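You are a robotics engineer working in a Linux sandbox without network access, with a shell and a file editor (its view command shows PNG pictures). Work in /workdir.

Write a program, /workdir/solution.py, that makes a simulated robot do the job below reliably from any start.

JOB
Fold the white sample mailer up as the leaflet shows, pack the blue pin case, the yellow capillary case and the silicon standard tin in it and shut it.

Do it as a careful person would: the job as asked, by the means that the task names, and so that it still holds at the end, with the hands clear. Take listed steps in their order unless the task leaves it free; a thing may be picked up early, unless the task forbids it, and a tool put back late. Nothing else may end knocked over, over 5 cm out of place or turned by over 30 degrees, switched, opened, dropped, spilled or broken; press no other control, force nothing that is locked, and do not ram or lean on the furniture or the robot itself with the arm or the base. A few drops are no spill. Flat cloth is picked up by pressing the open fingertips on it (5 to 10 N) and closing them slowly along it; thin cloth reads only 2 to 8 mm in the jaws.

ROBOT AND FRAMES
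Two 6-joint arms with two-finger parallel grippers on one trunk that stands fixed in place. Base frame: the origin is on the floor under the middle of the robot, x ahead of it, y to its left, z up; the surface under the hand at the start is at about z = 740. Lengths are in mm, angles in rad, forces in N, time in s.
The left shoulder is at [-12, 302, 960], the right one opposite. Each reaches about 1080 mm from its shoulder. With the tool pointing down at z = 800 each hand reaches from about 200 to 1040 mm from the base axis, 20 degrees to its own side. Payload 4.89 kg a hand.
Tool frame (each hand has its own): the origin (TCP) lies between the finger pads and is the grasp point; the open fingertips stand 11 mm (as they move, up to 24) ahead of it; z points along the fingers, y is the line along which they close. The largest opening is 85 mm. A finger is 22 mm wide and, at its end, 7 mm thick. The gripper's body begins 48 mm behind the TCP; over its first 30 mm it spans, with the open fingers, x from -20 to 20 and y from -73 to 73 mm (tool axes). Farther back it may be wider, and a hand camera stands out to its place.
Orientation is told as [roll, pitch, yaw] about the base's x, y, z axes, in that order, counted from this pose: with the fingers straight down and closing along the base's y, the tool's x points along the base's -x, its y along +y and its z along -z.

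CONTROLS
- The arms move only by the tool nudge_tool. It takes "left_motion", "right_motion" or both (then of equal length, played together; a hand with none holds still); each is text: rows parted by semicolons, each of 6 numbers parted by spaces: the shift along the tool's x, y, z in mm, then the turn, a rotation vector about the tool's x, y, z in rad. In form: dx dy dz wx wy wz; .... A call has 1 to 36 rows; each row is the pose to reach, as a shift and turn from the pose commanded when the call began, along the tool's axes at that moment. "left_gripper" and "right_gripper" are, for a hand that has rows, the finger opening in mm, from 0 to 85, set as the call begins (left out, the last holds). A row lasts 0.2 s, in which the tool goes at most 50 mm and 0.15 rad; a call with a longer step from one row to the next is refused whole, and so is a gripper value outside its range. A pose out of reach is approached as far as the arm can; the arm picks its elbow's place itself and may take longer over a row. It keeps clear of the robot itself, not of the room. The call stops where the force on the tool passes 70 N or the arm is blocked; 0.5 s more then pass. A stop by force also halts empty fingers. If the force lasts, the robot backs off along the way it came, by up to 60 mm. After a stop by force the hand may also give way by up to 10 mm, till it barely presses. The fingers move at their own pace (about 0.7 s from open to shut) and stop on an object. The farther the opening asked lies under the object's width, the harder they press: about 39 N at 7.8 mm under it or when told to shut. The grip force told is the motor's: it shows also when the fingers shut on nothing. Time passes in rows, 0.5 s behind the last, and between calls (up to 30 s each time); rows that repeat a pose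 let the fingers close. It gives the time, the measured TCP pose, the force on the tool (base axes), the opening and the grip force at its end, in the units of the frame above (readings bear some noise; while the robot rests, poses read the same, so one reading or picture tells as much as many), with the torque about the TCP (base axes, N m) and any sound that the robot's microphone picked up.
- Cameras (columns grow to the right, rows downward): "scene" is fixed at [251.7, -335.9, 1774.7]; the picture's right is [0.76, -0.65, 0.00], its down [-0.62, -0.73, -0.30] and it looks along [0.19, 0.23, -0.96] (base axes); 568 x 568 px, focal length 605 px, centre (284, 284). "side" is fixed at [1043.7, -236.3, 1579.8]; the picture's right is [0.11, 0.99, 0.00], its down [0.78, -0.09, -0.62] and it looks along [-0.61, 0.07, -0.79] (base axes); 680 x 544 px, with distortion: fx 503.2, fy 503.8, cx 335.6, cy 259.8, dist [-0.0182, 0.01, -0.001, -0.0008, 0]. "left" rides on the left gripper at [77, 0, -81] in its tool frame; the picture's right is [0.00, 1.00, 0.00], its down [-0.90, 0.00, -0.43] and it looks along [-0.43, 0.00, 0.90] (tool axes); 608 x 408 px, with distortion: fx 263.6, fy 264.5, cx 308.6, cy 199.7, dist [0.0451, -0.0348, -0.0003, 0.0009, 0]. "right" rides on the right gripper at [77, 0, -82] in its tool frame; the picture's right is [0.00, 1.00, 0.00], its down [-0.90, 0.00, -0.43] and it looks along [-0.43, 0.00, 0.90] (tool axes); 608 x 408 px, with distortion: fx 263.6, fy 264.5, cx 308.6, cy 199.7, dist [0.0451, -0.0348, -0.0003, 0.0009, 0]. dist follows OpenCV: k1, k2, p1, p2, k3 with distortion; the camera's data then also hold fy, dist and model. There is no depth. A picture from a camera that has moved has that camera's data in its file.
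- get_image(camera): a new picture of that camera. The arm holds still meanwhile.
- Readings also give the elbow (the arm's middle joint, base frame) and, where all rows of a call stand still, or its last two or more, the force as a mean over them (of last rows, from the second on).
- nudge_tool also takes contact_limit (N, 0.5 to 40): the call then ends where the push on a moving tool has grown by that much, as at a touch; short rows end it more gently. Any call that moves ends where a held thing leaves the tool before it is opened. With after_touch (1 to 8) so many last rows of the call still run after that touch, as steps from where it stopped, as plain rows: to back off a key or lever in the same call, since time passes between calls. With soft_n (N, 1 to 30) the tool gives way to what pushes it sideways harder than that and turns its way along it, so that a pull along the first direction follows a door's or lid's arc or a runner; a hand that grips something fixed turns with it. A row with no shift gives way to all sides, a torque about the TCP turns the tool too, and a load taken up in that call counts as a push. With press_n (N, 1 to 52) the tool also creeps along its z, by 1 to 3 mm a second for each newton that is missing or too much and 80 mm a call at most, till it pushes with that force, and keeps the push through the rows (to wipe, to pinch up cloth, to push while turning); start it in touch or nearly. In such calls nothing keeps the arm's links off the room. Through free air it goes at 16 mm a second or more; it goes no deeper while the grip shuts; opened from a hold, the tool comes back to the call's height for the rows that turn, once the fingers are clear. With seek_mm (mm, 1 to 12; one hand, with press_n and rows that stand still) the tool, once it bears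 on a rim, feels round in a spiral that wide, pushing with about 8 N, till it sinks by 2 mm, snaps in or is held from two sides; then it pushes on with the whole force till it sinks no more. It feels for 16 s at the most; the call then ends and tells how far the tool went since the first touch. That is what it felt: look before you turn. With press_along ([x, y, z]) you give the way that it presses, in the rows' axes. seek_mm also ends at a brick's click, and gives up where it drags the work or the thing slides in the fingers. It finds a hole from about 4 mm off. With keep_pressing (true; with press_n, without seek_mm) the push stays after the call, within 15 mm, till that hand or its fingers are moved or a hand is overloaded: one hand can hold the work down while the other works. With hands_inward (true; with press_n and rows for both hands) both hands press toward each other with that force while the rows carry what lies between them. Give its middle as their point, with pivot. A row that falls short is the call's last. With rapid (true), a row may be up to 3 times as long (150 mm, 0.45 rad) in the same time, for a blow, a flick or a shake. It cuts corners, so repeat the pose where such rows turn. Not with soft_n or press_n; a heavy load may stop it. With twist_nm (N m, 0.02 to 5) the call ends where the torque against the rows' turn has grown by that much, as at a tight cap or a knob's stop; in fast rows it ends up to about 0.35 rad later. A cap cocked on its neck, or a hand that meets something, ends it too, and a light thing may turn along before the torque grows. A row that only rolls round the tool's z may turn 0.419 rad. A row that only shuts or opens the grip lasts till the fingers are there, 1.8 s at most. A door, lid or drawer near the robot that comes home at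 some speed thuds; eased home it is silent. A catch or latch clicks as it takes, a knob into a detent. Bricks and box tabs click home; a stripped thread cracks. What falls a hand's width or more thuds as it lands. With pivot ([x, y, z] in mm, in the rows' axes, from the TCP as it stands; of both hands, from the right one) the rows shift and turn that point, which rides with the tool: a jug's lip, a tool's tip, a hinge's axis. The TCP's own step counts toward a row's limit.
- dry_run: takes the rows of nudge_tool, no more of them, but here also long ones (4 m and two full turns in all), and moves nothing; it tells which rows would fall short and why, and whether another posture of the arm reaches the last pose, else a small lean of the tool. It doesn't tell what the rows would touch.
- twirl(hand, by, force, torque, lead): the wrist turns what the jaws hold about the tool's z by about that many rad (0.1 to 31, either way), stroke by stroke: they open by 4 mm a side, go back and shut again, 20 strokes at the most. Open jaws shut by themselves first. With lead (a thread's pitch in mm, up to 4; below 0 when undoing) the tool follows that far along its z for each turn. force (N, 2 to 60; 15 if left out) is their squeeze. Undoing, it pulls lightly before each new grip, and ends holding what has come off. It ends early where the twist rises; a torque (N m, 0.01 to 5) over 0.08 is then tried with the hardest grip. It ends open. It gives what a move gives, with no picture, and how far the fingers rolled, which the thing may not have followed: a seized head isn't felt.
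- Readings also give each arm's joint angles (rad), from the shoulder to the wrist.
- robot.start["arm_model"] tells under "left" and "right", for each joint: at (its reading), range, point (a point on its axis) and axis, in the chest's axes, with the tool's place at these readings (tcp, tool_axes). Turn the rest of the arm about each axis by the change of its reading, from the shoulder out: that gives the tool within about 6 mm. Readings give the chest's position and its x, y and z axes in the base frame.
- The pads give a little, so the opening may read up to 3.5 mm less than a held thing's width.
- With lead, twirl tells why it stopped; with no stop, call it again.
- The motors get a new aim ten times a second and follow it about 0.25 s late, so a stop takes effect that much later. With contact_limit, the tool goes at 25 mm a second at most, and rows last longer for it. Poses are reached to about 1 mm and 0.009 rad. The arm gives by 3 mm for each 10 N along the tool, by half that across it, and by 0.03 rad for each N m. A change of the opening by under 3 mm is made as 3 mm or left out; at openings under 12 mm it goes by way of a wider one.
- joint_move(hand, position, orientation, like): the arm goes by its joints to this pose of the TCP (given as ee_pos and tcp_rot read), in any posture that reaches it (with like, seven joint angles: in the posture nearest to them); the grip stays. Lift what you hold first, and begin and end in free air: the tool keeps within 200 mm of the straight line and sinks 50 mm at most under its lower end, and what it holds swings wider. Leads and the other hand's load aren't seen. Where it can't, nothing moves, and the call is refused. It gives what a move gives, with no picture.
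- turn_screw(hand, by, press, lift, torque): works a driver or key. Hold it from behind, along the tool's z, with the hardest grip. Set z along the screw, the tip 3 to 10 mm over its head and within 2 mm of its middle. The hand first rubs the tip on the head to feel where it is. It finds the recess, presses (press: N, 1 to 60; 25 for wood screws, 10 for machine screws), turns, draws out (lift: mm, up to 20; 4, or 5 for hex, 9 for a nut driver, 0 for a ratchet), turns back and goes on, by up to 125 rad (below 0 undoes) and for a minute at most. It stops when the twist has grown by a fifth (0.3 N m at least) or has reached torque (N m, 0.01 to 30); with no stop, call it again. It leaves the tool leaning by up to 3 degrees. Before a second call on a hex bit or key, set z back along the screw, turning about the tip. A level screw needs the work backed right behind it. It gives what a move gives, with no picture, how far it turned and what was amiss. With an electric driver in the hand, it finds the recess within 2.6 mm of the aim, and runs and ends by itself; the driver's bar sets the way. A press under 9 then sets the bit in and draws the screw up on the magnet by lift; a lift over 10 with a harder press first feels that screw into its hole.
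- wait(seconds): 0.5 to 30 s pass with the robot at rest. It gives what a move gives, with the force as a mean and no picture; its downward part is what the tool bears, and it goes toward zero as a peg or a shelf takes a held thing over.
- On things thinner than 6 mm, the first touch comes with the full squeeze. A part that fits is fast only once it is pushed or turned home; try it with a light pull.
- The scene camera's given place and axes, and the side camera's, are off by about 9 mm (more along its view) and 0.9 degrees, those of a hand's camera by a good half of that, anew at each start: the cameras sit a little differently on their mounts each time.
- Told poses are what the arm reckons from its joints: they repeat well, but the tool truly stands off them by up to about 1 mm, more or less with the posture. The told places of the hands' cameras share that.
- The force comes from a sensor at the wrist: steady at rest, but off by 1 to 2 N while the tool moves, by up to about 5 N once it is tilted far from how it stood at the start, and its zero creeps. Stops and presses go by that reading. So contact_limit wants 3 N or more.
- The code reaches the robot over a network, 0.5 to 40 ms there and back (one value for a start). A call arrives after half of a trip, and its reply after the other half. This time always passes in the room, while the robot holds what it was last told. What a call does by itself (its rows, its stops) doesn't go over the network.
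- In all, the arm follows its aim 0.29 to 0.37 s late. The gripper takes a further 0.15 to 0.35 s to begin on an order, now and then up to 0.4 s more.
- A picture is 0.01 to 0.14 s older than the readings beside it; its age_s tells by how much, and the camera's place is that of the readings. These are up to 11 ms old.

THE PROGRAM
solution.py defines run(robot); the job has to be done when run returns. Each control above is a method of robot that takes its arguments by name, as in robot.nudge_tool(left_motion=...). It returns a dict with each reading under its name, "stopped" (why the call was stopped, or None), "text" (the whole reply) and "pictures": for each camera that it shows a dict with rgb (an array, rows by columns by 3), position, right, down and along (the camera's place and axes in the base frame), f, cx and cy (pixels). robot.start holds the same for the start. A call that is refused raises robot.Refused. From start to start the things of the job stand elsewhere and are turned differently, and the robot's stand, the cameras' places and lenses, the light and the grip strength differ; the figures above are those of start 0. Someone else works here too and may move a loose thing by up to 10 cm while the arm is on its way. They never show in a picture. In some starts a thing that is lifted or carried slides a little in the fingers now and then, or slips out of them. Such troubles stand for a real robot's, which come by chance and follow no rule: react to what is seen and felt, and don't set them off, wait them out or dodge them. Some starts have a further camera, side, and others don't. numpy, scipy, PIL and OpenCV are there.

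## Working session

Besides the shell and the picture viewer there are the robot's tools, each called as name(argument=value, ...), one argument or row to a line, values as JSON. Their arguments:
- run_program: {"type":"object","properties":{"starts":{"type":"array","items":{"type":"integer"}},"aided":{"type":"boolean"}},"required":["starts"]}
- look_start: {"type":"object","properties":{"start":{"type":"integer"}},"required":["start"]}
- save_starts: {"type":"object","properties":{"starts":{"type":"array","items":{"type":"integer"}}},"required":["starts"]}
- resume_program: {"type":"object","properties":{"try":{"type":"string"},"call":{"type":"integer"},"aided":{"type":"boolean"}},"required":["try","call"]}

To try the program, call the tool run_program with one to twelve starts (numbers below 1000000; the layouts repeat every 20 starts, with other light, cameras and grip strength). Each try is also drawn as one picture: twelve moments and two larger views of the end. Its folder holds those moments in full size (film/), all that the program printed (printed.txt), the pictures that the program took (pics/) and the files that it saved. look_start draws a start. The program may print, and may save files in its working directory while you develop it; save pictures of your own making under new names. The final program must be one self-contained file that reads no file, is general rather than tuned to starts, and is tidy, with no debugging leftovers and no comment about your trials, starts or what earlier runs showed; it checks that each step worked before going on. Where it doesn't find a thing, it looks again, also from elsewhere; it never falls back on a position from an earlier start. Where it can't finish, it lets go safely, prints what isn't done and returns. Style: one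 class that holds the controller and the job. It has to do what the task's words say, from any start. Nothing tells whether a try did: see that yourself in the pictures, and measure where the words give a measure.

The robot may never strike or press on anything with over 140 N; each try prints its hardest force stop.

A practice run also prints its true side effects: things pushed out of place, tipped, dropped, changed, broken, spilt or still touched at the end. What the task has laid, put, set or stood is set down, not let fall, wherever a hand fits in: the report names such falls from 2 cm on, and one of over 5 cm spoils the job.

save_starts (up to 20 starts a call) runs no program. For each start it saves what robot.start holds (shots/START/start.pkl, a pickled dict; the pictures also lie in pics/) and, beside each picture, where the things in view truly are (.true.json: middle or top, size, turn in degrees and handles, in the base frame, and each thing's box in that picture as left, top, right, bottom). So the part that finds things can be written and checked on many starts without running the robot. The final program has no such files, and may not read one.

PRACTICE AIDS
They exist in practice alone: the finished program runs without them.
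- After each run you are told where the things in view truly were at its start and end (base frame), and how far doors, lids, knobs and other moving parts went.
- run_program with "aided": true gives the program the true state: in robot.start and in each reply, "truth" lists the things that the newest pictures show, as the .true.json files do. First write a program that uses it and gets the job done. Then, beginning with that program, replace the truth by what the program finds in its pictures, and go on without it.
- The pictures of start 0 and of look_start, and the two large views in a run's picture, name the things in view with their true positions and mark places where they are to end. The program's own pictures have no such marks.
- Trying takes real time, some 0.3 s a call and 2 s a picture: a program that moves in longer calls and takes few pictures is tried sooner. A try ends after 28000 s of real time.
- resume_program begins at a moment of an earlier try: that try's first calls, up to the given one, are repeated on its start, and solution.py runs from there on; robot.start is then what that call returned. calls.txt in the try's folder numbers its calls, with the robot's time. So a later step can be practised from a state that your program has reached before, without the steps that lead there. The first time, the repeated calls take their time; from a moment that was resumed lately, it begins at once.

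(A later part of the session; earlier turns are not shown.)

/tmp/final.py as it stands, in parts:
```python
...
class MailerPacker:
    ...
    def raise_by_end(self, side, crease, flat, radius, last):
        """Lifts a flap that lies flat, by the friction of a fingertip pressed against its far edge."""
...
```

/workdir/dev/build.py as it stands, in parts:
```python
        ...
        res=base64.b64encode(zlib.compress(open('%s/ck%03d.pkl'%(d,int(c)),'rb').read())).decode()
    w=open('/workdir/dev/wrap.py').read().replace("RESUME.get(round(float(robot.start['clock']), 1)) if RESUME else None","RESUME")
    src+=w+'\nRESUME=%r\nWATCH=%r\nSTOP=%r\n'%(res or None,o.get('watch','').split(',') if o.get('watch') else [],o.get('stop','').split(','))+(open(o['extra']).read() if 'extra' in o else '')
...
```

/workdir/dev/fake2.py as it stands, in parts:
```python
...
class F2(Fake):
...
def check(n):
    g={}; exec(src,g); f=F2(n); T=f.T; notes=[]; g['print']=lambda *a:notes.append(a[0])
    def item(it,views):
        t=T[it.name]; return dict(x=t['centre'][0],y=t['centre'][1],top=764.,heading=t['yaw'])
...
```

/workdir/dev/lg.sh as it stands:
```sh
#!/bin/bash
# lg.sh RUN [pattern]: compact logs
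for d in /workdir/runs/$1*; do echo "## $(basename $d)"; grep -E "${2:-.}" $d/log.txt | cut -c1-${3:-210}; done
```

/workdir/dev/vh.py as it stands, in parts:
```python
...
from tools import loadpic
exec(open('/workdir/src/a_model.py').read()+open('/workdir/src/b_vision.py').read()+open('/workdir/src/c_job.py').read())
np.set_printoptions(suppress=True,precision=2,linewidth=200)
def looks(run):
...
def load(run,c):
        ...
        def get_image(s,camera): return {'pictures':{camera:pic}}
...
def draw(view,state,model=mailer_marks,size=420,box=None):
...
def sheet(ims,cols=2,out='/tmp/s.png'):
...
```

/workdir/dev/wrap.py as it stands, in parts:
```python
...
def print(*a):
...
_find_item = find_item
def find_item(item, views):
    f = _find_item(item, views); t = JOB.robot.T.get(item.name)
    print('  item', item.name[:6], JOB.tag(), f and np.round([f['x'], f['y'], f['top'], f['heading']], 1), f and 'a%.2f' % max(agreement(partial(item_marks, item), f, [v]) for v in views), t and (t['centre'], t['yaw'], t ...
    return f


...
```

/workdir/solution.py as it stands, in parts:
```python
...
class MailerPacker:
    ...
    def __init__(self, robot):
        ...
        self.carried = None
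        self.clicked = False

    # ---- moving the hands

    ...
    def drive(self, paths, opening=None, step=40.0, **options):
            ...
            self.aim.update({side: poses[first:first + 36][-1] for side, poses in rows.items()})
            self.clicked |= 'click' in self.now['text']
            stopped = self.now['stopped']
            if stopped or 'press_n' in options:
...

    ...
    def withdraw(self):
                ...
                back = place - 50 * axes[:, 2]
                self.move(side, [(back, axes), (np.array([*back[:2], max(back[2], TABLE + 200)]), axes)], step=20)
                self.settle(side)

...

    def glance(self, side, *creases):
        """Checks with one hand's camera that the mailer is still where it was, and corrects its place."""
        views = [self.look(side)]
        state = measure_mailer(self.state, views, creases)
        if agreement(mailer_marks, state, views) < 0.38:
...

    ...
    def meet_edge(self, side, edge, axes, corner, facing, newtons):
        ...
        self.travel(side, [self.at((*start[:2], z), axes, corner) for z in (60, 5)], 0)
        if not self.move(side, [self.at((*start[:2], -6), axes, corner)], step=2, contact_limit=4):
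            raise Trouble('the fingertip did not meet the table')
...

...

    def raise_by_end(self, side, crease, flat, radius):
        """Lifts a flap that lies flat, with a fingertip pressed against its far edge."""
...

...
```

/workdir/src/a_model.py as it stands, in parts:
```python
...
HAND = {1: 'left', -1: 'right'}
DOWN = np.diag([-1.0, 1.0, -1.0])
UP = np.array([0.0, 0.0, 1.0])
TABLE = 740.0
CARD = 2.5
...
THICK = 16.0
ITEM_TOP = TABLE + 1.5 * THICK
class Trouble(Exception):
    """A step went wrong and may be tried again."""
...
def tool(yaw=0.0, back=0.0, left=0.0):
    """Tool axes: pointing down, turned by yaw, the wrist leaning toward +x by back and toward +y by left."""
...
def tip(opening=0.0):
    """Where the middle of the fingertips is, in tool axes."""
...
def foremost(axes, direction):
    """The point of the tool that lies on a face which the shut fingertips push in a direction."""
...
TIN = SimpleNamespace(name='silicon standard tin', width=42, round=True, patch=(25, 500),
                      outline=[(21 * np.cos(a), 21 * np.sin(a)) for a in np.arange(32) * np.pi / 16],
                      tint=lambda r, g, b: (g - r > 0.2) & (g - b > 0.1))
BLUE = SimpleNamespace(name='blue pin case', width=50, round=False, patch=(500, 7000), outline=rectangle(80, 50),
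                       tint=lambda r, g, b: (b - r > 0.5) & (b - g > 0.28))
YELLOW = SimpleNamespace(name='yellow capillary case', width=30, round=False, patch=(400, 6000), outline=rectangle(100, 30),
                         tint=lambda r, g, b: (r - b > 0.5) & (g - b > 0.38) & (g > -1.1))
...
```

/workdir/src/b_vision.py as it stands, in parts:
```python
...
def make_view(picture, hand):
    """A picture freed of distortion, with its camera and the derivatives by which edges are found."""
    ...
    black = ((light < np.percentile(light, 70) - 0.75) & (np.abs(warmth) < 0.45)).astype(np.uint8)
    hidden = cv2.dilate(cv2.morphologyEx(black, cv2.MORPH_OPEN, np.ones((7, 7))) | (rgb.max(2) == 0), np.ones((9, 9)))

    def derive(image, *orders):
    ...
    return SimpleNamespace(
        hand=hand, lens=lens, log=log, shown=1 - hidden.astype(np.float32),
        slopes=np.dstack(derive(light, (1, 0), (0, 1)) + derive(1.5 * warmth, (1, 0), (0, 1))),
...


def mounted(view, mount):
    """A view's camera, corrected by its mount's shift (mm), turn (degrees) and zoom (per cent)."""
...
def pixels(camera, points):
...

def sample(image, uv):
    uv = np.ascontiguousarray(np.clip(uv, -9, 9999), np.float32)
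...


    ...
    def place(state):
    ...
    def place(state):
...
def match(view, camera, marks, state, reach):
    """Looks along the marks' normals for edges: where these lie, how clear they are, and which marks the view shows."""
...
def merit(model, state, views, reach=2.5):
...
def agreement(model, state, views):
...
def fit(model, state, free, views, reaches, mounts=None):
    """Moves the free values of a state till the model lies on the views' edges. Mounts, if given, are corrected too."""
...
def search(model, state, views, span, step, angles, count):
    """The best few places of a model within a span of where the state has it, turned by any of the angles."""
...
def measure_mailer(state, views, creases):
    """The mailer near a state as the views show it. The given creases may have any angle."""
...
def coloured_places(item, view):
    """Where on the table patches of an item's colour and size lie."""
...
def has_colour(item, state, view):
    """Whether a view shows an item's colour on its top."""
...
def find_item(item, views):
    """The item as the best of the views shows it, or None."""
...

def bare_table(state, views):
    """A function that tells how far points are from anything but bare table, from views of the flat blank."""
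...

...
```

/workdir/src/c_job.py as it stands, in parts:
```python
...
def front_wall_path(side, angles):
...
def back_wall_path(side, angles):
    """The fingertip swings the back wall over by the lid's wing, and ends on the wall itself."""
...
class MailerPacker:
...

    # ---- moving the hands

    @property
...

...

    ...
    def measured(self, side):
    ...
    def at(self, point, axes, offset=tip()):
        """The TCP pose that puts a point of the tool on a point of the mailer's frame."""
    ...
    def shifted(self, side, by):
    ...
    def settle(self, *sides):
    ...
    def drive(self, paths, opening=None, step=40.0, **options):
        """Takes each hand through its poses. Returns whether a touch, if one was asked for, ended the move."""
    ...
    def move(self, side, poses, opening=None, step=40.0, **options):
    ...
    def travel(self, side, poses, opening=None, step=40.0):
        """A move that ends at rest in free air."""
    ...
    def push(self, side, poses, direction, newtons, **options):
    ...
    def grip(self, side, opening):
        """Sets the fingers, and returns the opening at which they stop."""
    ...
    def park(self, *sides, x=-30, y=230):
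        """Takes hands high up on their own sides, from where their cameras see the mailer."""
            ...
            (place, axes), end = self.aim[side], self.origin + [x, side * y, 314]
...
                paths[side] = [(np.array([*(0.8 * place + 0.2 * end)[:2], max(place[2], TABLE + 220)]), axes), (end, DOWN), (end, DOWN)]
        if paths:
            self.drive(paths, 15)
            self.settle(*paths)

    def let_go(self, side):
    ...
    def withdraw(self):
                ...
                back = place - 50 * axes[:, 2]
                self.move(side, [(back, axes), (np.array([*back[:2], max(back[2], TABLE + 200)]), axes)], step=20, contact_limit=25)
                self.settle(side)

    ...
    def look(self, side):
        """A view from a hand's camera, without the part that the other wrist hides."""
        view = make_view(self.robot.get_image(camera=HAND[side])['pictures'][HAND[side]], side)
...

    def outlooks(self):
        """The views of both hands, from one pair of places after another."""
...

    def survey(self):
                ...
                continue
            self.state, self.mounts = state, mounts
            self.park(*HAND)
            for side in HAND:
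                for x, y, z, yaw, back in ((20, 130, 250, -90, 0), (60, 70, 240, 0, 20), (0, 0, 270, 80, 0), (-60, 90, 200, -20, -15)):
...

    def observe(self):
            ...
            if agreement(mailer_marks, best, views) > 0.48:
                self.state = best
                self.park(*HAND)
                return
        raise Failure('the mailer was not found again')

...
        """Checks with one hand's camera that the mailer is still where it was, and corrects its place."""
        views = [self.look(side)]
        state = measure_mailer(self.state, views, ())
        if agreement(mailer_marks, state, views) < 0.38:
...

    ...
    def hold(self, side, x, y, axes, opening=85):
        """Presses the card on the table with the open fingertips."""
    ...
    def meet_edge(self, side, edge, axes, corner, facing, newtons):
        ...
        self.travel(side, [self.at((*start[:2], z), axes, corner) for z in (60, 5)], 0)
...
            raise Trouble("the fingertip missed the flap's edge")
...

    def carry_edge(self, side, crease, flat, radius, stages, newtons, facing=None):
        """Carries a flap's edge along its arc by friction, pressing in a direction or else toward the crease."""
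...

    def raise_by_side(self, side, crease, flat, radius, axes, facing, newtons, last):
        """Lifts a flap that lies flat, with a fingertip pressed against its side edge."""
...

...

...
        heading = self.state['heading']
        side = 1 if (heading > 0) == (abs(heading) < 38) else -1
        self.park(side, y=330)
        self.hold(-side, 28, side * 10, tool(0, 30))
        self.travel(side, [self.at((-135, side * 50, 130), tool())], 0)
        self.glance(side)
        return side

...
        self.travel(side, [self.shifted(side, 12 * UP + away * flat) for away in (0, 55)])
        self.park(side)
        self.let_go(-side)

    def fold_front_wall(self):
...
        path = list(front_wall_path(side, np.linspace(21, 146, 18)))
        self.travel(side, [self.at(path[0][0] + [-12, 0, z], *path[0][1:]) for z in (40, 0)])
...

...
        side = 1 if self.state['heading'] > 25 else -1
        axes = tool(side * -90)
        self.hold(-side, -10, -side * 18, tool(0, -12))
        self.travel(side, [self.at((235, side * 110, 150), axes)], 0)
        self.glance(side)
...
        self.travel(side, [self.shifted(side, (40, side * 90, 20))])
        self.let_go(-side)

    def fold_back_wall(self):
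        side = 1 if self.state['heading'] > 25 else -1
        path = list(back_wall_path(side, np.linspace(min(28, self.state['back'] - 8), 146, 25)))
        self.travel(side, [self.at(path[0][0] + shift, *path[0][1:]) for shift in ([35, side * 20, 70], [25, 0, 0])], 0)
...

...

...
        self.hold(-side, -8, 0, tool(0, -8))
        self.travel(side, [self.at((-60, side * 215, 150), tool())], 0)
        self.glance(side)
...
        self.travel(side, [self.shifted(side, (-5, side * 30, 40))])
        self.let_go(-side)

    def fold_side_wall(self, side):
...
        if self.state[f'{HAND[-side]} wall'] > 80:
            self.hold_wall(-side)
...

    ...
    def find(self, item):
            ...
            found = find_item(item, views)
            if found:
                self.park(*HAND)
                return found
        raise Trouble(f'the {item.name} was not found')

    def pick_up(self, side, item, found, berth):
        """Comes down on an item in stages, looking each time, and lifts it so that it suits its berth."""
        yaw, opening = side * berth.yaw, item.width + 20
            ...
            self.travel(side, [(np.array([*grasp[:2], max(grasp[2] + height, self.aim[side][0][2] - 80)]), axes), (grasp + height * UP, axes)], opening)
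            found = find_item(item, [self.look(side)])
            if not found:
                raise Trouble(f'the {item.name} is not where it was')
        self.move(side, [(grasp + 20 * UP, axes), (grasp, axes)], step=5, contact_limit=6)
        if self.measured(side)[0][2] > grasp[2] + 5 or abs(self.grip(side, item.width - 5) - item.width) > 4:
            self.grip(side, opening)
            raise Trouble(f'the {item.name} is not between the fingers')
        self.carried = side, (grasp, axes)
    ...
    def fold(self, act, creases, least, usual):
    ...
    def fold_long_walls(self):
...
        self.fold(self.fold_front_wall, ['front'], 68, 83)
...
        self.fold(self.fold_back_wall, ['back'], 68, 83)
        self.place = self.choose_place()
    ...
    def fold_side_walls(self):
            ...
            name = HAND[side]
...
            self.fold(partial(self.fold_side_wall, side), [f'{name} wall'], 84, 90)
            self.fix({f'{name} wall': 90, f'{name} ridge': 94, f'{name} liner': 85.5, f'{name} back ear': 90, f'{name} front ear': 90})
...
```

```bash
cd /workdir && python3 - <<'EOF'
p='src/c_job.py'; s=open(p).read()
def rep(a,b):
    global s
    assert s.count(a)==1,(s.count(a),a)
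    s=s.replace(a,b)
rep("        self.clicked = False\n\n    # ---- moving","\n    # ---- moving")
rep("            self.clicked |= 'click' in self.now['text']\n","")
rep("        self.clicked = False\n","")
rep('''            paths[side] = [(np.array([*(0.8 * place + 0.2 * end)[:2], max(place[2], TABLE + 220)]), axes), (end, DOWN), (end, DOWN)]
        self.drive(paths, 15)
        self.settle(*sides)
''','''            if np.linalg.norm(place - end) > 15:
                paths[side] = [(np.array([*(0.8 * place + 0.2 * end)[:2], max(place[2], TABLE + 220)]), axes), (end, DOWN), (end, DOWN)]
        if paths:
            self.drive(paths, 15)
            self.settle(*paths)
''')
rep("max(back[2], TABLE + 200)]), axes)], step=20)","max(back[2], TABLE + 200)]), axes)], step=20, contact_limit=25)")
rep("            self.state, self.mounts = state, mounts\n","            self.state, self.mounts = state, mounts\n            self.park(*HAND)\n")
rep("                self.state = best\n                return\n","                self.state = best\n                self.park(*HAND)\n                return\n")
rep("            if found:\n                return found\n","            if found:\n                self.park(*HAND)\n                return found\n")
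rep('''    def glance(self, side, *creases):''','''    def glance(self, side):''')
rep("measure_mailer(self.state, views, creases)","measure_mailer(self.state, views, ())")
old=s[s.index("        if not self.move(side, [self.at((*start[:2], -6)"):s.index("    def carry_edge(")]
rep(old,'''        if not (self.move(side, [self.at((*start[:2], -6), axes, corner)], step=2, contact_limit=4)
                and self.move(side, [self.shifted(side, 14 * facing)], step=1, contact_limit=3)):
            raise Trouble("the fingertip missed the flap's edge")
        for share in (0.5, 1):
            self.push(side, [self.aim[side]] * 6, facing, share * newtons)

''')
old=s[s.index("    def raise_by_end("):s.index("    def raise_by_side(")]
rep(old,'')
old=s[s.index("    def fold_front_wall("):s.index("        path = list(front_wall_path(")]
rep(old,'''    def hold_for_front_wall(self):
        """Holds the base with the hand that is worse placed for the front wall, and returns the other one."""
        heading = self.state['heading']
        side = 1 if (heading > 0) == (abs(heading) < 38) else -1
        self.park(side, y=330)
        self.hold(-side, 28, side * 10, tool(0, 30))
        self.travel(side, [self.at((-135, side * 50, 130), tool())], 0)
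        self.glance(side)
        return side

    def raise_front_wall(self):
        """Lifts the flat wall with a fingertip pressed against its far edge."""
        side = self.hold_for_front_wall()
        crease, flat = np.array([-51.5, side * 40, CARD / 2]), np.array([-1.0, 0, 0])
        self.meet_edge(side, crease + 68 * flat, tool(), foremost(tool(), -flat), -flat, 17)
        self.carry_edge(side, crease, flat, 68, ((0, 10, 8), (10, 26, 9), (26, 46, 8), (46, 66, 7)), 17)
        self.travel(side, [self.shifted(side, 12 * UP + away * flat) for away in (0, 55)])
        self.park(side)
        self.let_go(-side)

    def fold_front_wall(self):
        side = self.hold_for_front_wall()
''')
old=s[s.index("    def fold_back_wall("):s.index("        path = list(back_wall_path(")]
rep(old,'''    def raise_back_wall(self):
        """Lifts the flat wall by the side edge of the tuck, through the lid."""
        side = 1 if self.state['heading'] > 25 else -1
        axes = tool(side * -90)
        self.hold(-side, -10, -side * 18, tool(0, -12))
        self.travel(side, [self.at((235, side * 110, 150), axes)], 0)
        self.glance(side)
        self.raise_by_side(side, np.array([51.5, side * 72, CARD / 2]), (1, 0, 0), 180, axes, (0, -side, 0), 8.5, 100)
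        self.travel(side, [self.shifted(side, (40, side * 90, 20))])
        self.let_go(-side)

    def fold_back_wall(self):
        side = 1 if self.state['heading'] > 25 else -1
''')
old=s[s.index("    def fold_side_wall("):s.index("        if self.state[f'{HAND[-side]} wall'] > 80:")]
rep(old,'''    def raise_side_wall(self, side):
        self.hold(-side, -8, 0, tool(0, -8))
        self.travel(side, [self.at((-60, side * 215, 150), tool())], 0)
        self.glance(side)
        self.raise_by_side(side, np.array([-46, side * 88, CARD / 2]), (0, side, 0), 122, tool(), (1, 0, 0), 7, 78)
        self.travel(side, [self.shifted(side, (-5, side * 30, 40))])
        self.let_go(-side)

    def fold_side_wall(self, side):
        """Rolls a raised side wall's liner over the ears and presses the liner's tab into its slot."""
''')
rep("        self.fold(self.fold_front_wall,","        self.fold(self.raise_front_wall, ['front'], 20, 33)\n        self.fold(self.fold_front_wall,")
rep("        self.fold(self.fold_back_wall,","        self.fold(self.raise_back_wall, ['back'], 20, 36)\n        self.fold(self.fold_back_wall,")
rep("            self.fold(partial(self.fold_side_wall, side),","            self.fold(partial(self.raise_side_wall, side), [f'{name} wall'], 20, 30)\n            self.fold(partial(self.fold_side_wall, side),")
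open(p,'w').write(s)
p='dev/wrap.py'; s=open(p).read()
rep("def glance(self, side, *creases):\n        self.creases = creases\n        try: super().glance(side, *creases)","def glance(self, side):\n        self.creases = ()\n        try: super().glance(side)")
open(p,'w').write(s)
EOF
cat > /tmp/a.py <<'EOF'
exec(open('/workdir/dev/vh.py').read())
ims=[]
for R,c in (('041_start13',304),('041_start13',186),('041_start13',302),('040_start7',135),('040_start12',80),('040_start12',28)):
    v=load(R,c); light=cv2.GaussianBlur(v.log.mean(2),(0,0),0.8); d=light-np.percentile(light,70)
    im=v.rgb.copy(); im[d<-0.75]=(255,255,0); im[d<-1.15]=(255,0,0); im[d<-1.5]=(0,0,255); ims.append(cv2.resize(im,(400,268)))
sheet(ims,3)
EOF
python3 /tmp/a.py
```

```text
(no output)
```

View /tmp/s.png

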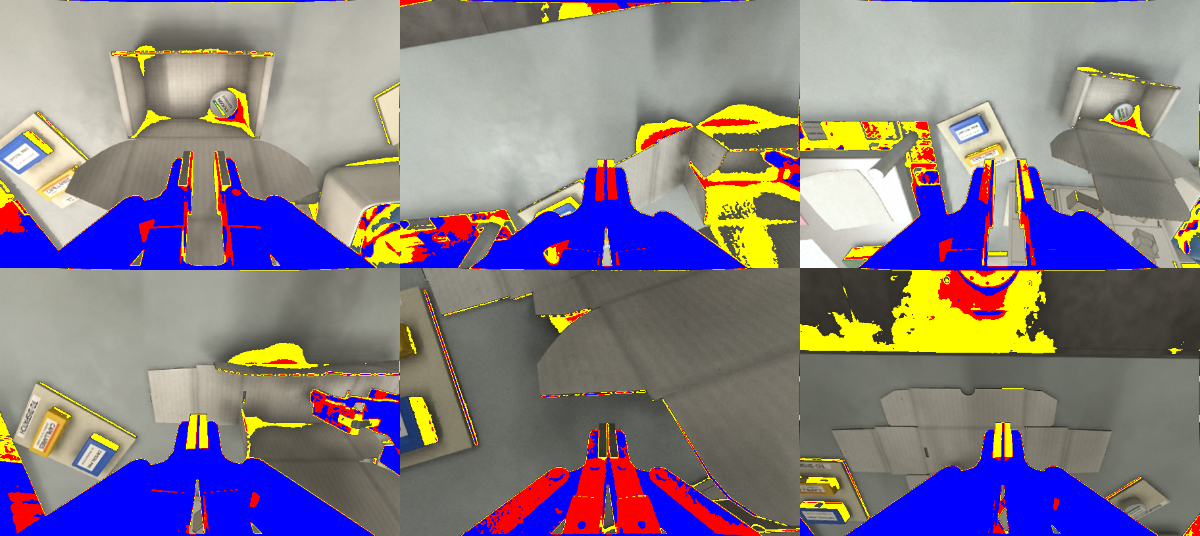

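```bash
cd /workdir && python3 - <<'EOF'
def rep(a,b):
    global s
    assert s.count(a)==1,(s.count(a),a)
    s=s.replace(a,b)
p='src/b_vision.py'; s=open(p).read()
rep("    hidden = cv2.dilate(cv2.morphologyEx(black, cv2.MORPH_OPEN, np.ones((7, 7))) | (rgb.max(2) == 0), np.ones((9, 9)))\n",
    "    dark, void = (cv2.dilate(mask.astype(np.uint8), np.ones((9, 9))) > 0\n                  for mask in (cv2.morphologyEx(black, cv2.MORPH_OPEN, np.ones((7, 7))), rgb.max(2) == 0))\n")
rep("shown=1 - hidden.astype(np.float32),","dark=dark, shown=1 - void.astype(np.float32),")
rep("def sample(",'''def covered(view, centres, radius):
    """The part of a view that balls round the centres would cover."""
    mask = np.zeros(view.shown.shape, np.uint8)
    for centre in centres:
        depth = (centre - view.camera.place) @ view.axes[2]
        if depth > 60:
            cv2.circle(mask, pixels(view.camera, centre).astype(int).tolist(), int(view.lens[0, 0] * radius / depth), 1, -1)
    return mask > 0


def sample(''')
open(p,'w').write(s)
p='src/c_job.py'; s=open(p).read()
old=s[s.index('        """A view from a hand\'s camera, without'):s.index("    def outlooks(")]
rep(old,'''        """A view from a hand's camera, without the parts that the other wrist and the two black grippers hide."""
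        view = make_view(self.robot.get_image(camera=HAND[side])['pictures'][HAND[side]], side)
        view.camera = mounted(view, self.mounts[side])
        place, axes = self.measured(-side)
        spine = place - np.outer(np.arange(0, 331, 15), axes[:, 2])
        grippers = covered(view, spine[:9], 70)
        grippers[int(view.lens[1, 2]) + 10:] = True
        view.shown[covered(view, spine[8:], 55) | grippers & view.dark] = 0
        return view

''')
open(p,'w').write(s)
EOF
cat > /tmp/a.py <<'EOF'
exec(open('/workdir/dev/vh.py').read())
R='041_start13'
for c in (282,284,286,304,307,311,320,322):
    v=load(R,c); f=find_item(TIN,[v]); print(c,f and np.round([f['x'],f['y'],f['top']],1),f and round(agreement(partial(item_marks,TIN),f,[v]),2), v.d['things'].get(TIN.name,{}).get('centre'))
L=looks(R); out=[]
for c in L:
    if c<21 or c>302: continue
    v=load(R,c); s=v.d['state']; e=measure_mailer(s,[v],()); t=v.d['truth']
    out.append('%d:%.2f'%(c,agreement(mailer_marks,e,[v]))+('(%.0f,%.0f)'%(e['x']-t['x'],e['y']-t['y']) if 'x' in t else ''))
print(' '.join(out))
EOF
python3 /tmp/a.py
```

```text
282 None None [498.0, 331.0, 756.0]
284 [496.2 333.  765.9] 0.78 [498.0, 331.0, 756.0]
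286 [496.1 333.3 765.4] 0.72 [498.0, 331.0, 756.0]
304 [440.2  26.8 766. ] 0.85 [444.0, 26.0, 751.0]
307 [439.6  25.1 768.3] 0.85 [444.0, 26.0, 751.0]
311 [438.6  18.  770.1] 0.85 [444.0, 26.0, 751.0]
320 [440.5  20.2 770.5] 0.85 [444.0, 26.0, 751.0]
322 [439.9  28.1 764.8] 0.84 [444.0, 26.0, 751.0]
24:0.89(-0,1) 28:0.89(-1,2) 38:0.64(-2,2) 46:0.84(-0,1) 47:0.76(-0,1) 49:0.81(-0,1) 53:0.81(-1,1) 67:0.72(-0,2) 70:0.80(-0,2) 73:0.65(-2,2) 81:0.76(-1,1) 82:0.66(-1,0) 84:0.73(0,0) 91:0.61(-1,1) 92:0.54(-1,1) 94:0.72(-0,1) 97:0.75(-1,1) 103:0.74(-1,0) 112:0.59(-0,2) 113:0.50(0,0) 115:0.72(-0,1) 118:0.77(-1,1) 124:0.75(-1,1) 133:0.70(-1,2) 134:0.66(-1,0) 136:0.75(-1,1) 139:0.75(-1,1) 144:0.72(-1,1) 145:0.70(-1,1) 147:0.73(-0,2) 151:0.74(-1,0) 161:0.76(-1,2) 162:0.73(-1,1) 164:0.76(-1,2) 168:0.75(-1,0) 181:0.54(-0,1) 183:0.66(-1,1) 186:0.55(-1,-1) 204:0.53(-1,0) 205:0.51(-0,1) 207:0.66(-0,1) 211:0.75(-0,2) 219:0.73(-1,1) 220:0.75(-1,1) 222:0.66(-1,1) 226:0.77(-1,2) 239:0.70(-0,1) 241:0.55(-1,-0) 245:0.69(0,1) 264:0.66(-2,2) 265:0.69(-1,1) 267:0.67(-1,0) 270:0.73(-1,2) 278:0.67(-1,2) 279:0.67(-1,1) 281:0.70(-1,1) 282:0.70(-1,1) 284:0.46(5,-2) 286:0.00(-1,1) 291:0.70(-1,1) 301:0.71(-1,2) 302:0.69(-1,2)
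```

```bash
cd /workdir && python3 dev/build.py final && timeout 300 python3 dev/smoke.py | tail -3; python3 dev/build.py dev ck=041_start13:279
```

```text
built 1168
Not done (it did not work in six attempts): pack the tin and the two cases; fold the lid's wings and tuck; shut the lid.
built 1299
```

resume_program(
  try="041_start13",
  call=279,
  aided=true,
)

```text
start 13: the program ran to its end; ended at 886 s after 150 calls; force stops 1, the hardest at 70 N; side effects: none; picture: runs/043_start13/film.png
truly, at the start (base frame, mm): white sample mailer middle [406.0, 83.0, 741.0], turned -140.0 degrees; blue pin case middle [484.0, -327.0, 756.0], turned 114.0 degrees; white sample mailer inside top [409.0, 80.0, 743.0], turned -140.0 degrees; yellow capillary case middle [557.0, -295.0, 756.0], turned 114.0 degrees; silicon standard tin middle [498.0, 331.0, 756.0], turned -151.0 degrees; dispatch board middle [525.0, -309.0, 744.0], turned 114.0 degrees; blue lab t-shirt middle [777.0, 339.0, 788.0], its own corners (two of the hem, then the upper outer ends) [[769.0, 433.0, 748.0], [796.0, 328.0, 746.0], [648.0, 418.0, 756.0], [837.0, 408.0, 745.0]], the middle of its top edge [745.0, 228.0, 748.0], 12% lying open; white sample mailer left inner wall middle [557.0, 209.0, 741.0], turned to -0.0 degrees (shut 90.0, open 0.0); laundry basket middle [755.0, 330.0, 785.0], turned -180.0 degrees; mailer leaflet middle [773.0, -28.0, 873.0], turned -95.0 degrees; lint-free cloth middle [617.0, -598.0, 851.0], its own corners [[712.0, -662.0, 851.0], [681.0, -508.0, 852.0], [526.0, -536.0, 853.0], [557.0, -690.0, 851.0]], 100% lying open; white sample mailer left wall top middle [529.0, 185.0, 741.0], turned to -0.0 degrees (shut 90.0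, open 0.0); sponge middle [810.0, -600.0, 866.0]; standards board middle [494.0, 340.0, 744.0], turned -151.0 degrees; white sample mailer left outer wall middle [500.0, 161.0, 741.0], turned to -0.0 degrees (shut 90.0, open 0.0); white sample mailer tuck flap middle [566.0, -109.0, 741.0], turned to -0.0 degrees (shut 90.0, open 0.0)
truly, at the end (base frame, mm): white sample mailer middle [413.0, -18.0, 741.0], turned -97.0 degrees; blue pin case middle [415.0, -28.0, 751.0], turned 173.0 degrees; white sample mailer inside top [417.0, -19.0, 743.0], turned -97.0 degrees; yellow capillary case middle [411.0, -21.0, 767.0], turned 83.0 degrees; silicon standard tin middle [439.0, 24.0, 751.0], turned -153.0 degrees; white sample mailer right wall top middle [402.0, -103.0, 809.0], turned to 93.7 degrees (shut 90.0, open 0.0); white sample mailer left wall top middle [423.0, 66.0, 809.0], turned to 93.9 degrees (shut 90.0, open 0.0); white sample mailer right lid wing middle [405.0, -92.0, 784.0], turned to 96.8 degrees (shut 90.0, open 0.0); white sample mailer right outer wall middle [402.0, -106.0, 776.0], turned to 89.6 degrees (shut 90.0, open 0.0); white sample mailer left front ear middle [395.0, 70.0, 774.0], turned to 89.7 degrees (shut 90.0, open 0.0); white sample mailer left lid wing middle [423.0, 55.0, 784.0], turned to 97.1 degrees (shut 90.0, open 0.0); white sample mailer right inner wall middle [403.0, -99.0, 776.0], turned to 85.7 degrees (shut 90.0, open 0.0); white sample mailer left outer wall middle [424.0, 69.0, 776.0], turned to 89.6 degrees (shut 90.0, open 0.0); white sample mailer left inner wall middle [423.0, 62.0, 776.0], turned to 85.5 degrees (shut 90.0, open 0.0); white sample mailer left back ear middle [451.0, 63.0, 774.0], turned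 to 89.5 degrees (shut 90.0, open 0.0); white sample mailer lid middle [413.0, -18.0, 809.0], turned to 89.5 degrees (shut 90.0, open 0.0)
truly, parts that move: white sample mailer left inner wall turns from 90 (shut) to 0 (open) degrees: -0 at the start, -0 to 95.8 on the way, 85.5 at the end; white sample mailer left wall top turns from 90 (shut) to 0 (open) degrees: -0 at the start, -0.1 to 100.5 on the way, 93.9 at the end; white sample mailer left outer wall turns from 90 (shut) to 0 (open) degrees: -0 at the start, -0 to 90.4 on the way, 89.6 at the end; white sample mailer tuck flap turns from 90 (shut) to 0 (open) degrees: -0 at the start, -4.2 to 112.5 on the way, 90.2 at the end; white sample mailer right lid wing turns from 90 (shut) to 0 (open) degrees: 1.3 at the start, -1.2 to 170.7 on the way, 96.8 at the end; white sample mailer left lid wing turns from 90 (shut) to 0 (open) degrees: 1.4 at the start, -0.1 to 170.8 on the way, 97.1 at the end; white sample mailer right wall top turns from 90 (shut) to 0 (open) degrees: 94.2 at the start, 93.7 to 94.9 on the way, 93.7 at the end; white sample mailer lid turns from 90 (shut) to 0 (open) degrees: 0 at the start, -49.7 to 89.5 on the way, 89.5 at the end
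```

```bash
cd /workdir && dev/lg.sh 043 . 190 | grep -vE "^  gl.* a0\.[6-9]"
```

```text
## 043_start13
== pack silicon standard tin c279 t597
  item silico c281 t597 [494.2 330.1 768.8   0. ] a0.82 ([498.0, 331.0, 756.0], -151.0, 0)
  item silico c283 t600 [495.9 333.1 766.8   0. ] a0.78 ([498.0, 331.0, 756.0], -151.0, 0)
  item silico c285 t602 [496.2 333.2 765.6   0. ] a0.73 ([498.0, 331.0, 756.0], -151.0, 0)
     pick_up l c286 F [-0. -0.  0.] tip [ 30. 356.  19.] w62 
     pack l c292 F [0. 0. 0.] tip [19. 10. 10.] w42 
  OBS c301 t630 a0.71 416 -14(-16) -8 Fro=89 Bac=89 Lid=-24
  item silico c303 t636 [440.2  26.7 767.1   0. ] a0.85 ([444.0, 26.0, 751.0], -154.0, 0)
== pack blue pin case c304 t639
  item blue p c306 t639 [ 483.5 -326.5  761.1  -66. ] a0.93 ([484.0, -327.0, 756.0], 114.0, 0)
  item blue p c308 t643 [ 483.2 -325.4  764.   -65.9] a0.91 ([484.0, -327.0, 756.0], 114.0, 0)
  item blue p c310 t645 [ 483.8 -326.1  762.8  -65.9] a0.92 ([484.0, -327.0, 756.0], 114.0, 0)
     pick_up r c311 F [-1.  0.  1.] tip [ 105. -290.   15.] w70 
     pack r c317 F [-0.  0.  1.] tip [ -6. -11.   6.] w50 
  OBS c323 t668 a0.71 416 -14(-16) -8 Fro=89 Bac=89 Lid=-23
  item blue p c325 t675 [418.3 -24.9 757.7  -8.2] a0.93 ([419.0, -26.0, 751.0], 172.0, 0)
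== pack yellow capillary case c326 t678
  item yellow c328 t678 [ 558.  -293.3  760.2  -66.1] a0.90 ([557.0, -295.0, 756.0], 114.0, 0)
  item yellow c330 t682 [ 556.  -293.3  764.5  -67. ] a0.80 ([557.0, -295.0, 756.0], 114.0, 0)
  item yellow c332 t684 None None ([557.0, -295.0, 756.0], 114.0, 0)
Trying again: the yellow capillary case is not where it was.
     withdraw r c333 F [-1.  1. -0.] tip [ 177. -257.  179.] w50 
  OBS c336 t694 a0.73 416 -14(-16) -8 Fro=89 Bac=89 Lid=-24
  item yellow c338 t700 None None ([557.0, -295.0, 756.0], 114.0, 0)
  item yellow c341 t705 None None ([557.0, -295.0, 756.0], 114.0, 0)
== pack yellow capillary case c342 t708
  item yellow c344 t708 [ 557.8 -293.   760.6  -66.2] a0.90 ([557.0, -295.0, 756.0], 114.0, 0)
  item yellow c346 t712 [ 556.1 -292.1  773.4  -65.8] a0.77 ([557.0, -295.0, 756.0], 114.0, 0)
  item yellow c348 t714 [ 556.7 -296.2  760.1  -66.4] a0.82 ([557.0, -295.0, 756.0], 114.0, 0)
  item yellow c350 t715 [ 555.3 -290.6  765.9  -65.9] a0.79 ([557.0, -295.0, 756.0], 114.0, 0)
  item yellow c352 t717 [ 556.4 -292.6  766.4  -65.9] a0.79 ([557.0, -295.0, 756.0], 114.0, 0)
     pick_up r c353 F [-1.  1.  1.] tip [ 177. -253.   22.] w50 
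     pack r c359 F [-1.  1.  2.] tip [-0. -1. 30.] w30 
  OBS c365 t741 a0.72 416 -14(-16) -8 Fro=89 Bac=89 Lid=-24
  item yellow c367 t749 [414.5 -18.  774.5  81.8] a0.92 ([415.0, -19.0, 767.0], 82.0, 0)
== fold_wing 1 c368 t752
     press_down r c372 F [-5. -7. 27.] tip [-11. -91.  68.] w59 
     > c379 stopped in row 3 (right hand): the held thing left the tool; the commanded pose is now the measured one
  OBS c383 t778 a0.70 414 -12 -7 Fro=89 Bac=91 Lid=-22 lWin=97
== fold_wing -1 c383 t778
     press_down l c387 F [-5.  5. 29.] tip [-12.  90.  68.] w60 
     > c394 stopped in row 3 (left hand): the held thing left the tool; the commanded pose is now the measured one
  OBS c398 t810 a0.72 412 -14 -8 Fro=89 Bac=91 Lid=-21 lWin=97 rWin=97
== fold_tuck c398 t810
     press_down l c402 F [-2.  1. 25.] tip [-11.  90.  66.] w60 
     > c411 stopped in row 4 (left hand): the held thing left the tool; the commanded pose is now the measured one
  OBS c415 t850 a0.72 412 -16 -7 Fro=89 Bac=90 Lid=-19 Tuc=54 lWin=97 rWin=96
== shut_lid c415 t850
     press_down l c419 F [-4.  4. 28.] tip [-12.  91.  67.] w60 
     shut_lid r c423 F [-0.  1.  4.] tip [-29. -16.  77.] w50 
     > c425 stopped in row 3 (left hand): the held thing left the tool; the commanded pose is now the measured one
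  OBS c429 t886 a0.72 412 -17 -7 Fro=89 Bac=92 Lid=89 Tuc=101 lWin=109(97) rWin=111(97)
The mailer is folded, packed and shut.
END c429 t886
```

```bash
cd /workdir && cat > /tmp/a.py <<'EOF'
exec(open('/workdir/dev/vh.py').read())
R='043_start13'
ims=[]
for c in (330,332,346,352):
    v=load(R,c); t=dict(x=556.,y=-293.5,top=764.,heading=-66.)
    ims.append(draw(v,t,partial(item_marks,YELLOW),size=330,box=(190,110,430,350)))
    m=partial(item_marks,YELLOW); f=fit(m,t,['x','y','top','heading'],[v],(4,3,2)); print(c,np.round(list(f.values()),1),agreement(m,f,[v]),has_colour(YELLOW,f,v),list(np.round(list(coloured_places(YELLOW,v)))))
im=cv2.imread(glob.glob('/workdir/runs/043*/film.png')[0])[...,::-1]; print(im.shape)
ims+= [cv2.resize(im[600:,150:550],(330,330)), draw(load(R,429),load(R,429).d['state'],size=330)]
sheet(ims,3)
EOF
python3 /tmp/a.py
```

```text
330 [ 556.  -293.2  764.5  -66.9] 0.7970253283093904 True [array([ 546., -275.])]
332 [ 556.4 -292.7  765.7  -65.9] 0.806416320947048 True [array([ 546., -275.])]
346 [ 555.8 -293.6  763.6  -67.1] 0.7728496938623086 True [array([ 545., -274.])]
352 [ 556.4 -292.7  766.1  -65.9] 0.7906452969477701 True [array([ 546., -276.])]
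(1000, 1280, 3)
```

View /tmp/s.png

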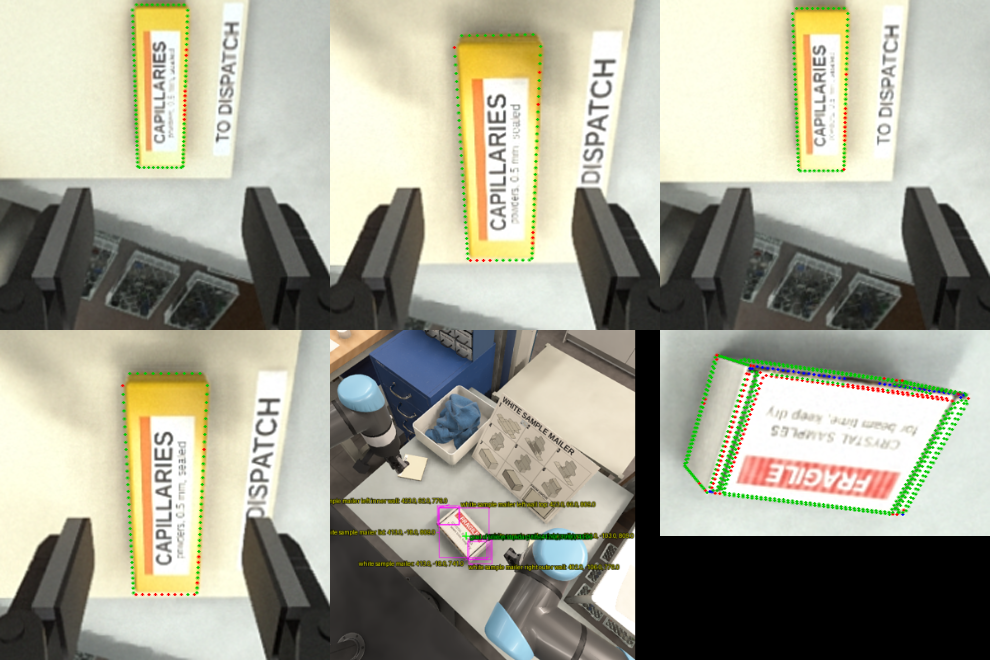

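```bash
cd /workdir && python3 - <<'EOF'
def rep(a,b):
    global s
    assert s.count(a)==1,(s.count(a),a)
    s=s.replace(a,b)
p='src/b_vision.py'; s=open(p).read()
old=s[s.index("def find_item("):s.index("def bare_table(")]
rep(old,'''def find_item(item, views, expected=None):
    """The item as the best of the views shows it, or None. It is sought where its colour shows and where it is expected."""
    model, angles = partial(item_marks, item), [0] if item.round else np.arange(-90, 90, 5)
    free, found = ['x', 'y', 'top'] + ['heading'] * (not item.round), []
    for view in views:
        trials = [{**expected, 'top': ITEM_TOP}] if expected else []
        for x, y in coloured_places(item, view):
            trials += search(model, {'x': x, 'y': y, 'top': ITEM_TOP, 'heading': 0}, [view], 27 if item.round else 45, 3, angles, 6)
        for trial in trials:
            trial = fit(model, trial, free, [view], (4, 3, 2))
            if agreement(model, trial, [view]) > (0.6 if item.round else 0.7) and has_colour(item, trial, view):
                found.append((merit(model, trial, [view], 1.5) - 0.5 * abs(trial['top'] - ITEM_TOP), trial))
    return max(found, key=lambda pair: pair[0])[1] if found else None


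''')
open(p,'w').write(s)
p='src/c_job.py'; s=open(p).read()
rep('''        """Comes down on an item in stages, looking each time, and lifts it so that it suits its berth."""''',
    '''        """Comes down on an item in stages, looking each time, feels for what it lies on and lifts it to suit its berth."""''')
rep("            found = find_item(item, [self.look(side)])\n            if not found:","            found = find_item(item, [self.look(side)], found)\n            if not found:")
old=s[s.index("        self.move(side, [(grasp + 20 * UP, axes), (grasp, axes)], step=5"):s.index("            self.grip(side, opening)\n")]
rep(old,'''        self.move(side, [(grasp - 35 * UP, axes)], step=3, contact_limit=4)
        grasp[2] = self.aim[side][0][2] + THICK - berth.depth + tip(item.width)[2] - tip(opening)[2]
        self.move(side, [(grasp, axes)], step=5)
        if abs(self.grip(side, item.width - 5) - item.width) > 4:
''')
open(p,'w').write(s)
p='dev/wrap.py'; s=open(p).read()
rep("def find_item(item, views):\n    f = _find_item(item, views);","def find_item(item, views, *a):\n    f = _find_item(item, views, *a);")
open(p,'w').write(s)
EOF
sed -i 's/def item(it,views):/def item(it,views,*a):/' dev/fake2.py dev/smoke.py
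cat > /tmp/a.py <<'EOF'
exec(open('/workdir/dev/vh.py').read())
R='043_start13'
for it,cs in ((TIN,(280,281,283,285,303)),(BLUE,(305,306,308,310,325)),(YELLOW,(327,328,330,332,338,346,348,350,352,367))):
  f=None
  for c in cs:
    t0=time.time(); v=load(R,c); f=find_item(it,[v],f); print(c,f and np.round(list(f.values()),1),f and round(agreement(partial(item_marks,it),f,[v]),2), v.d['things'].get(it.name,{}).get('centre'),'%.1fs'%(time.time()-t0))
EOF
python3 /tmp/a.py
cat > dev/brief.sh <<'EOF'
#!/bin/bash
for d in /workdir/runs/$1*; do echo "## $(basename $d) $(grep -c '^==' $d/log.txt) steps"; python3 - $d/log.txt <<'PY'
import sys,re
L=open(sys.argv[1]).read().split('\n'); last=''; key=None; obs=''
for l in L:
    if l.startswith('=='):
        k=re.sub(r' c\d+ t\d+','',l)
        if k==key: print('  ',obs[:150]); print(l[:60],'(again)')
        key=k; last=l; continue
    if l.startswith('  OBS'): obs=l
    m=re.match(r'  (gl.|OBS) c\d+ t\d+ a(\S+)',l)
    odd = (m and float(m[2])<0.52) or l.startswith(('Trying','Not done','The mailer','END','Traceback','  File')) or 'Error' in l or (l.startswith('     >') and 'left the tool' not in l and 'click' not in l) or (l.startswith('  item') and 'None None' in l)
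    f=re.search(r'F \[(.*?)\]',l)
    if f and 'press_down' not in l and 'hold_wall' not in l and sum(float(x)**2 for x in f[1].split())>24**2: odd=True
    if m and any(abs(int(a)-int(b))>3 for a,b in re.findall(r' (-?\d+)\((-?\d+)\)',l)): odd=True
    if odd: print('   [%s]'%last[3:28].split(' c')[0], l.strip()[:150])
PY
done
EOF
chmod +x dev/brief.sh; python3 dev/build.py dev
```

```text
280 [494.2 330.1 768.8   0. ] 0.82 [498.0, 331.0, 756.0] 0.3s
281 None None [498.0, 331.0, 756.0] 0.1s
283 [495.9 333.1 766.8   0. ] 0.78 [498.0, 331.0, 756.0] 0.4s
285 [496.2 333.2 765.7   0. ] 0.73 [498.0, 331.0, 756.0] 0.3s
303 [440.2  26.7 767.1   0. ] 0.85 [444.0, 26.0, 751.0] 0.4s
305 None None [484.0, -327.0, 756.0] 0.1s
306 [ 483.5 -326.5  761.1  -66. ] 0.93 [484.0, -327.0, 756.0] 0.8s
308 [ 483.2 -325.4  764.   -65.9] 0.91 [484.0, -327.0, 756.0] 0.5s
310 [ 483.8 -326.1  762.8  -65.9] 0.92 [484.0, -327.0, 756.0] 0.5s
325 [418.3 -24.9 757.7  -8.2] 0.93 [419.0, -26.0, 751.0] 0.5s
327 None None [557.0, -295.0, 756.0] 0.1s
328 [ 558.  -293.3  760.2  -66.1] 0.9 [557.0, -295.0, 756.0] 0.5s
330 [ 557.3 -292.7  764.4  -65. ] 0.84 [557.0, -295.0, 756.0] 0.5s
332 [ 556.4 -292.6  766.   -65.9] 0.8 [557.0, -295.0, 756.0] 0.5s
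338 None None [557.0, -295.0, 756.0] 0.5s
346 [ 556.1 -292.1  773.4  -65.8] 0.77 [557.0, -295.0, 756.0] 0.5s
348 [ 556.7 -296.2  760.1  -66.4] 0.82 [557.0, -295.0, 756.0] 0.5s
350 [ 557.3 -297.2  759.1  -66.2] 0.86 [557.0, -295.0, 756.0] 0.5s
352 [ 557.5 -297.5  758.3  -66. ] 0.9 [557.0, -295.0, 756.0] 0.5s
367 [414.5 -18.  774.5  81.8] 0.92 [415.0, -19.0, 767.0] 0.5s
built 1303
```

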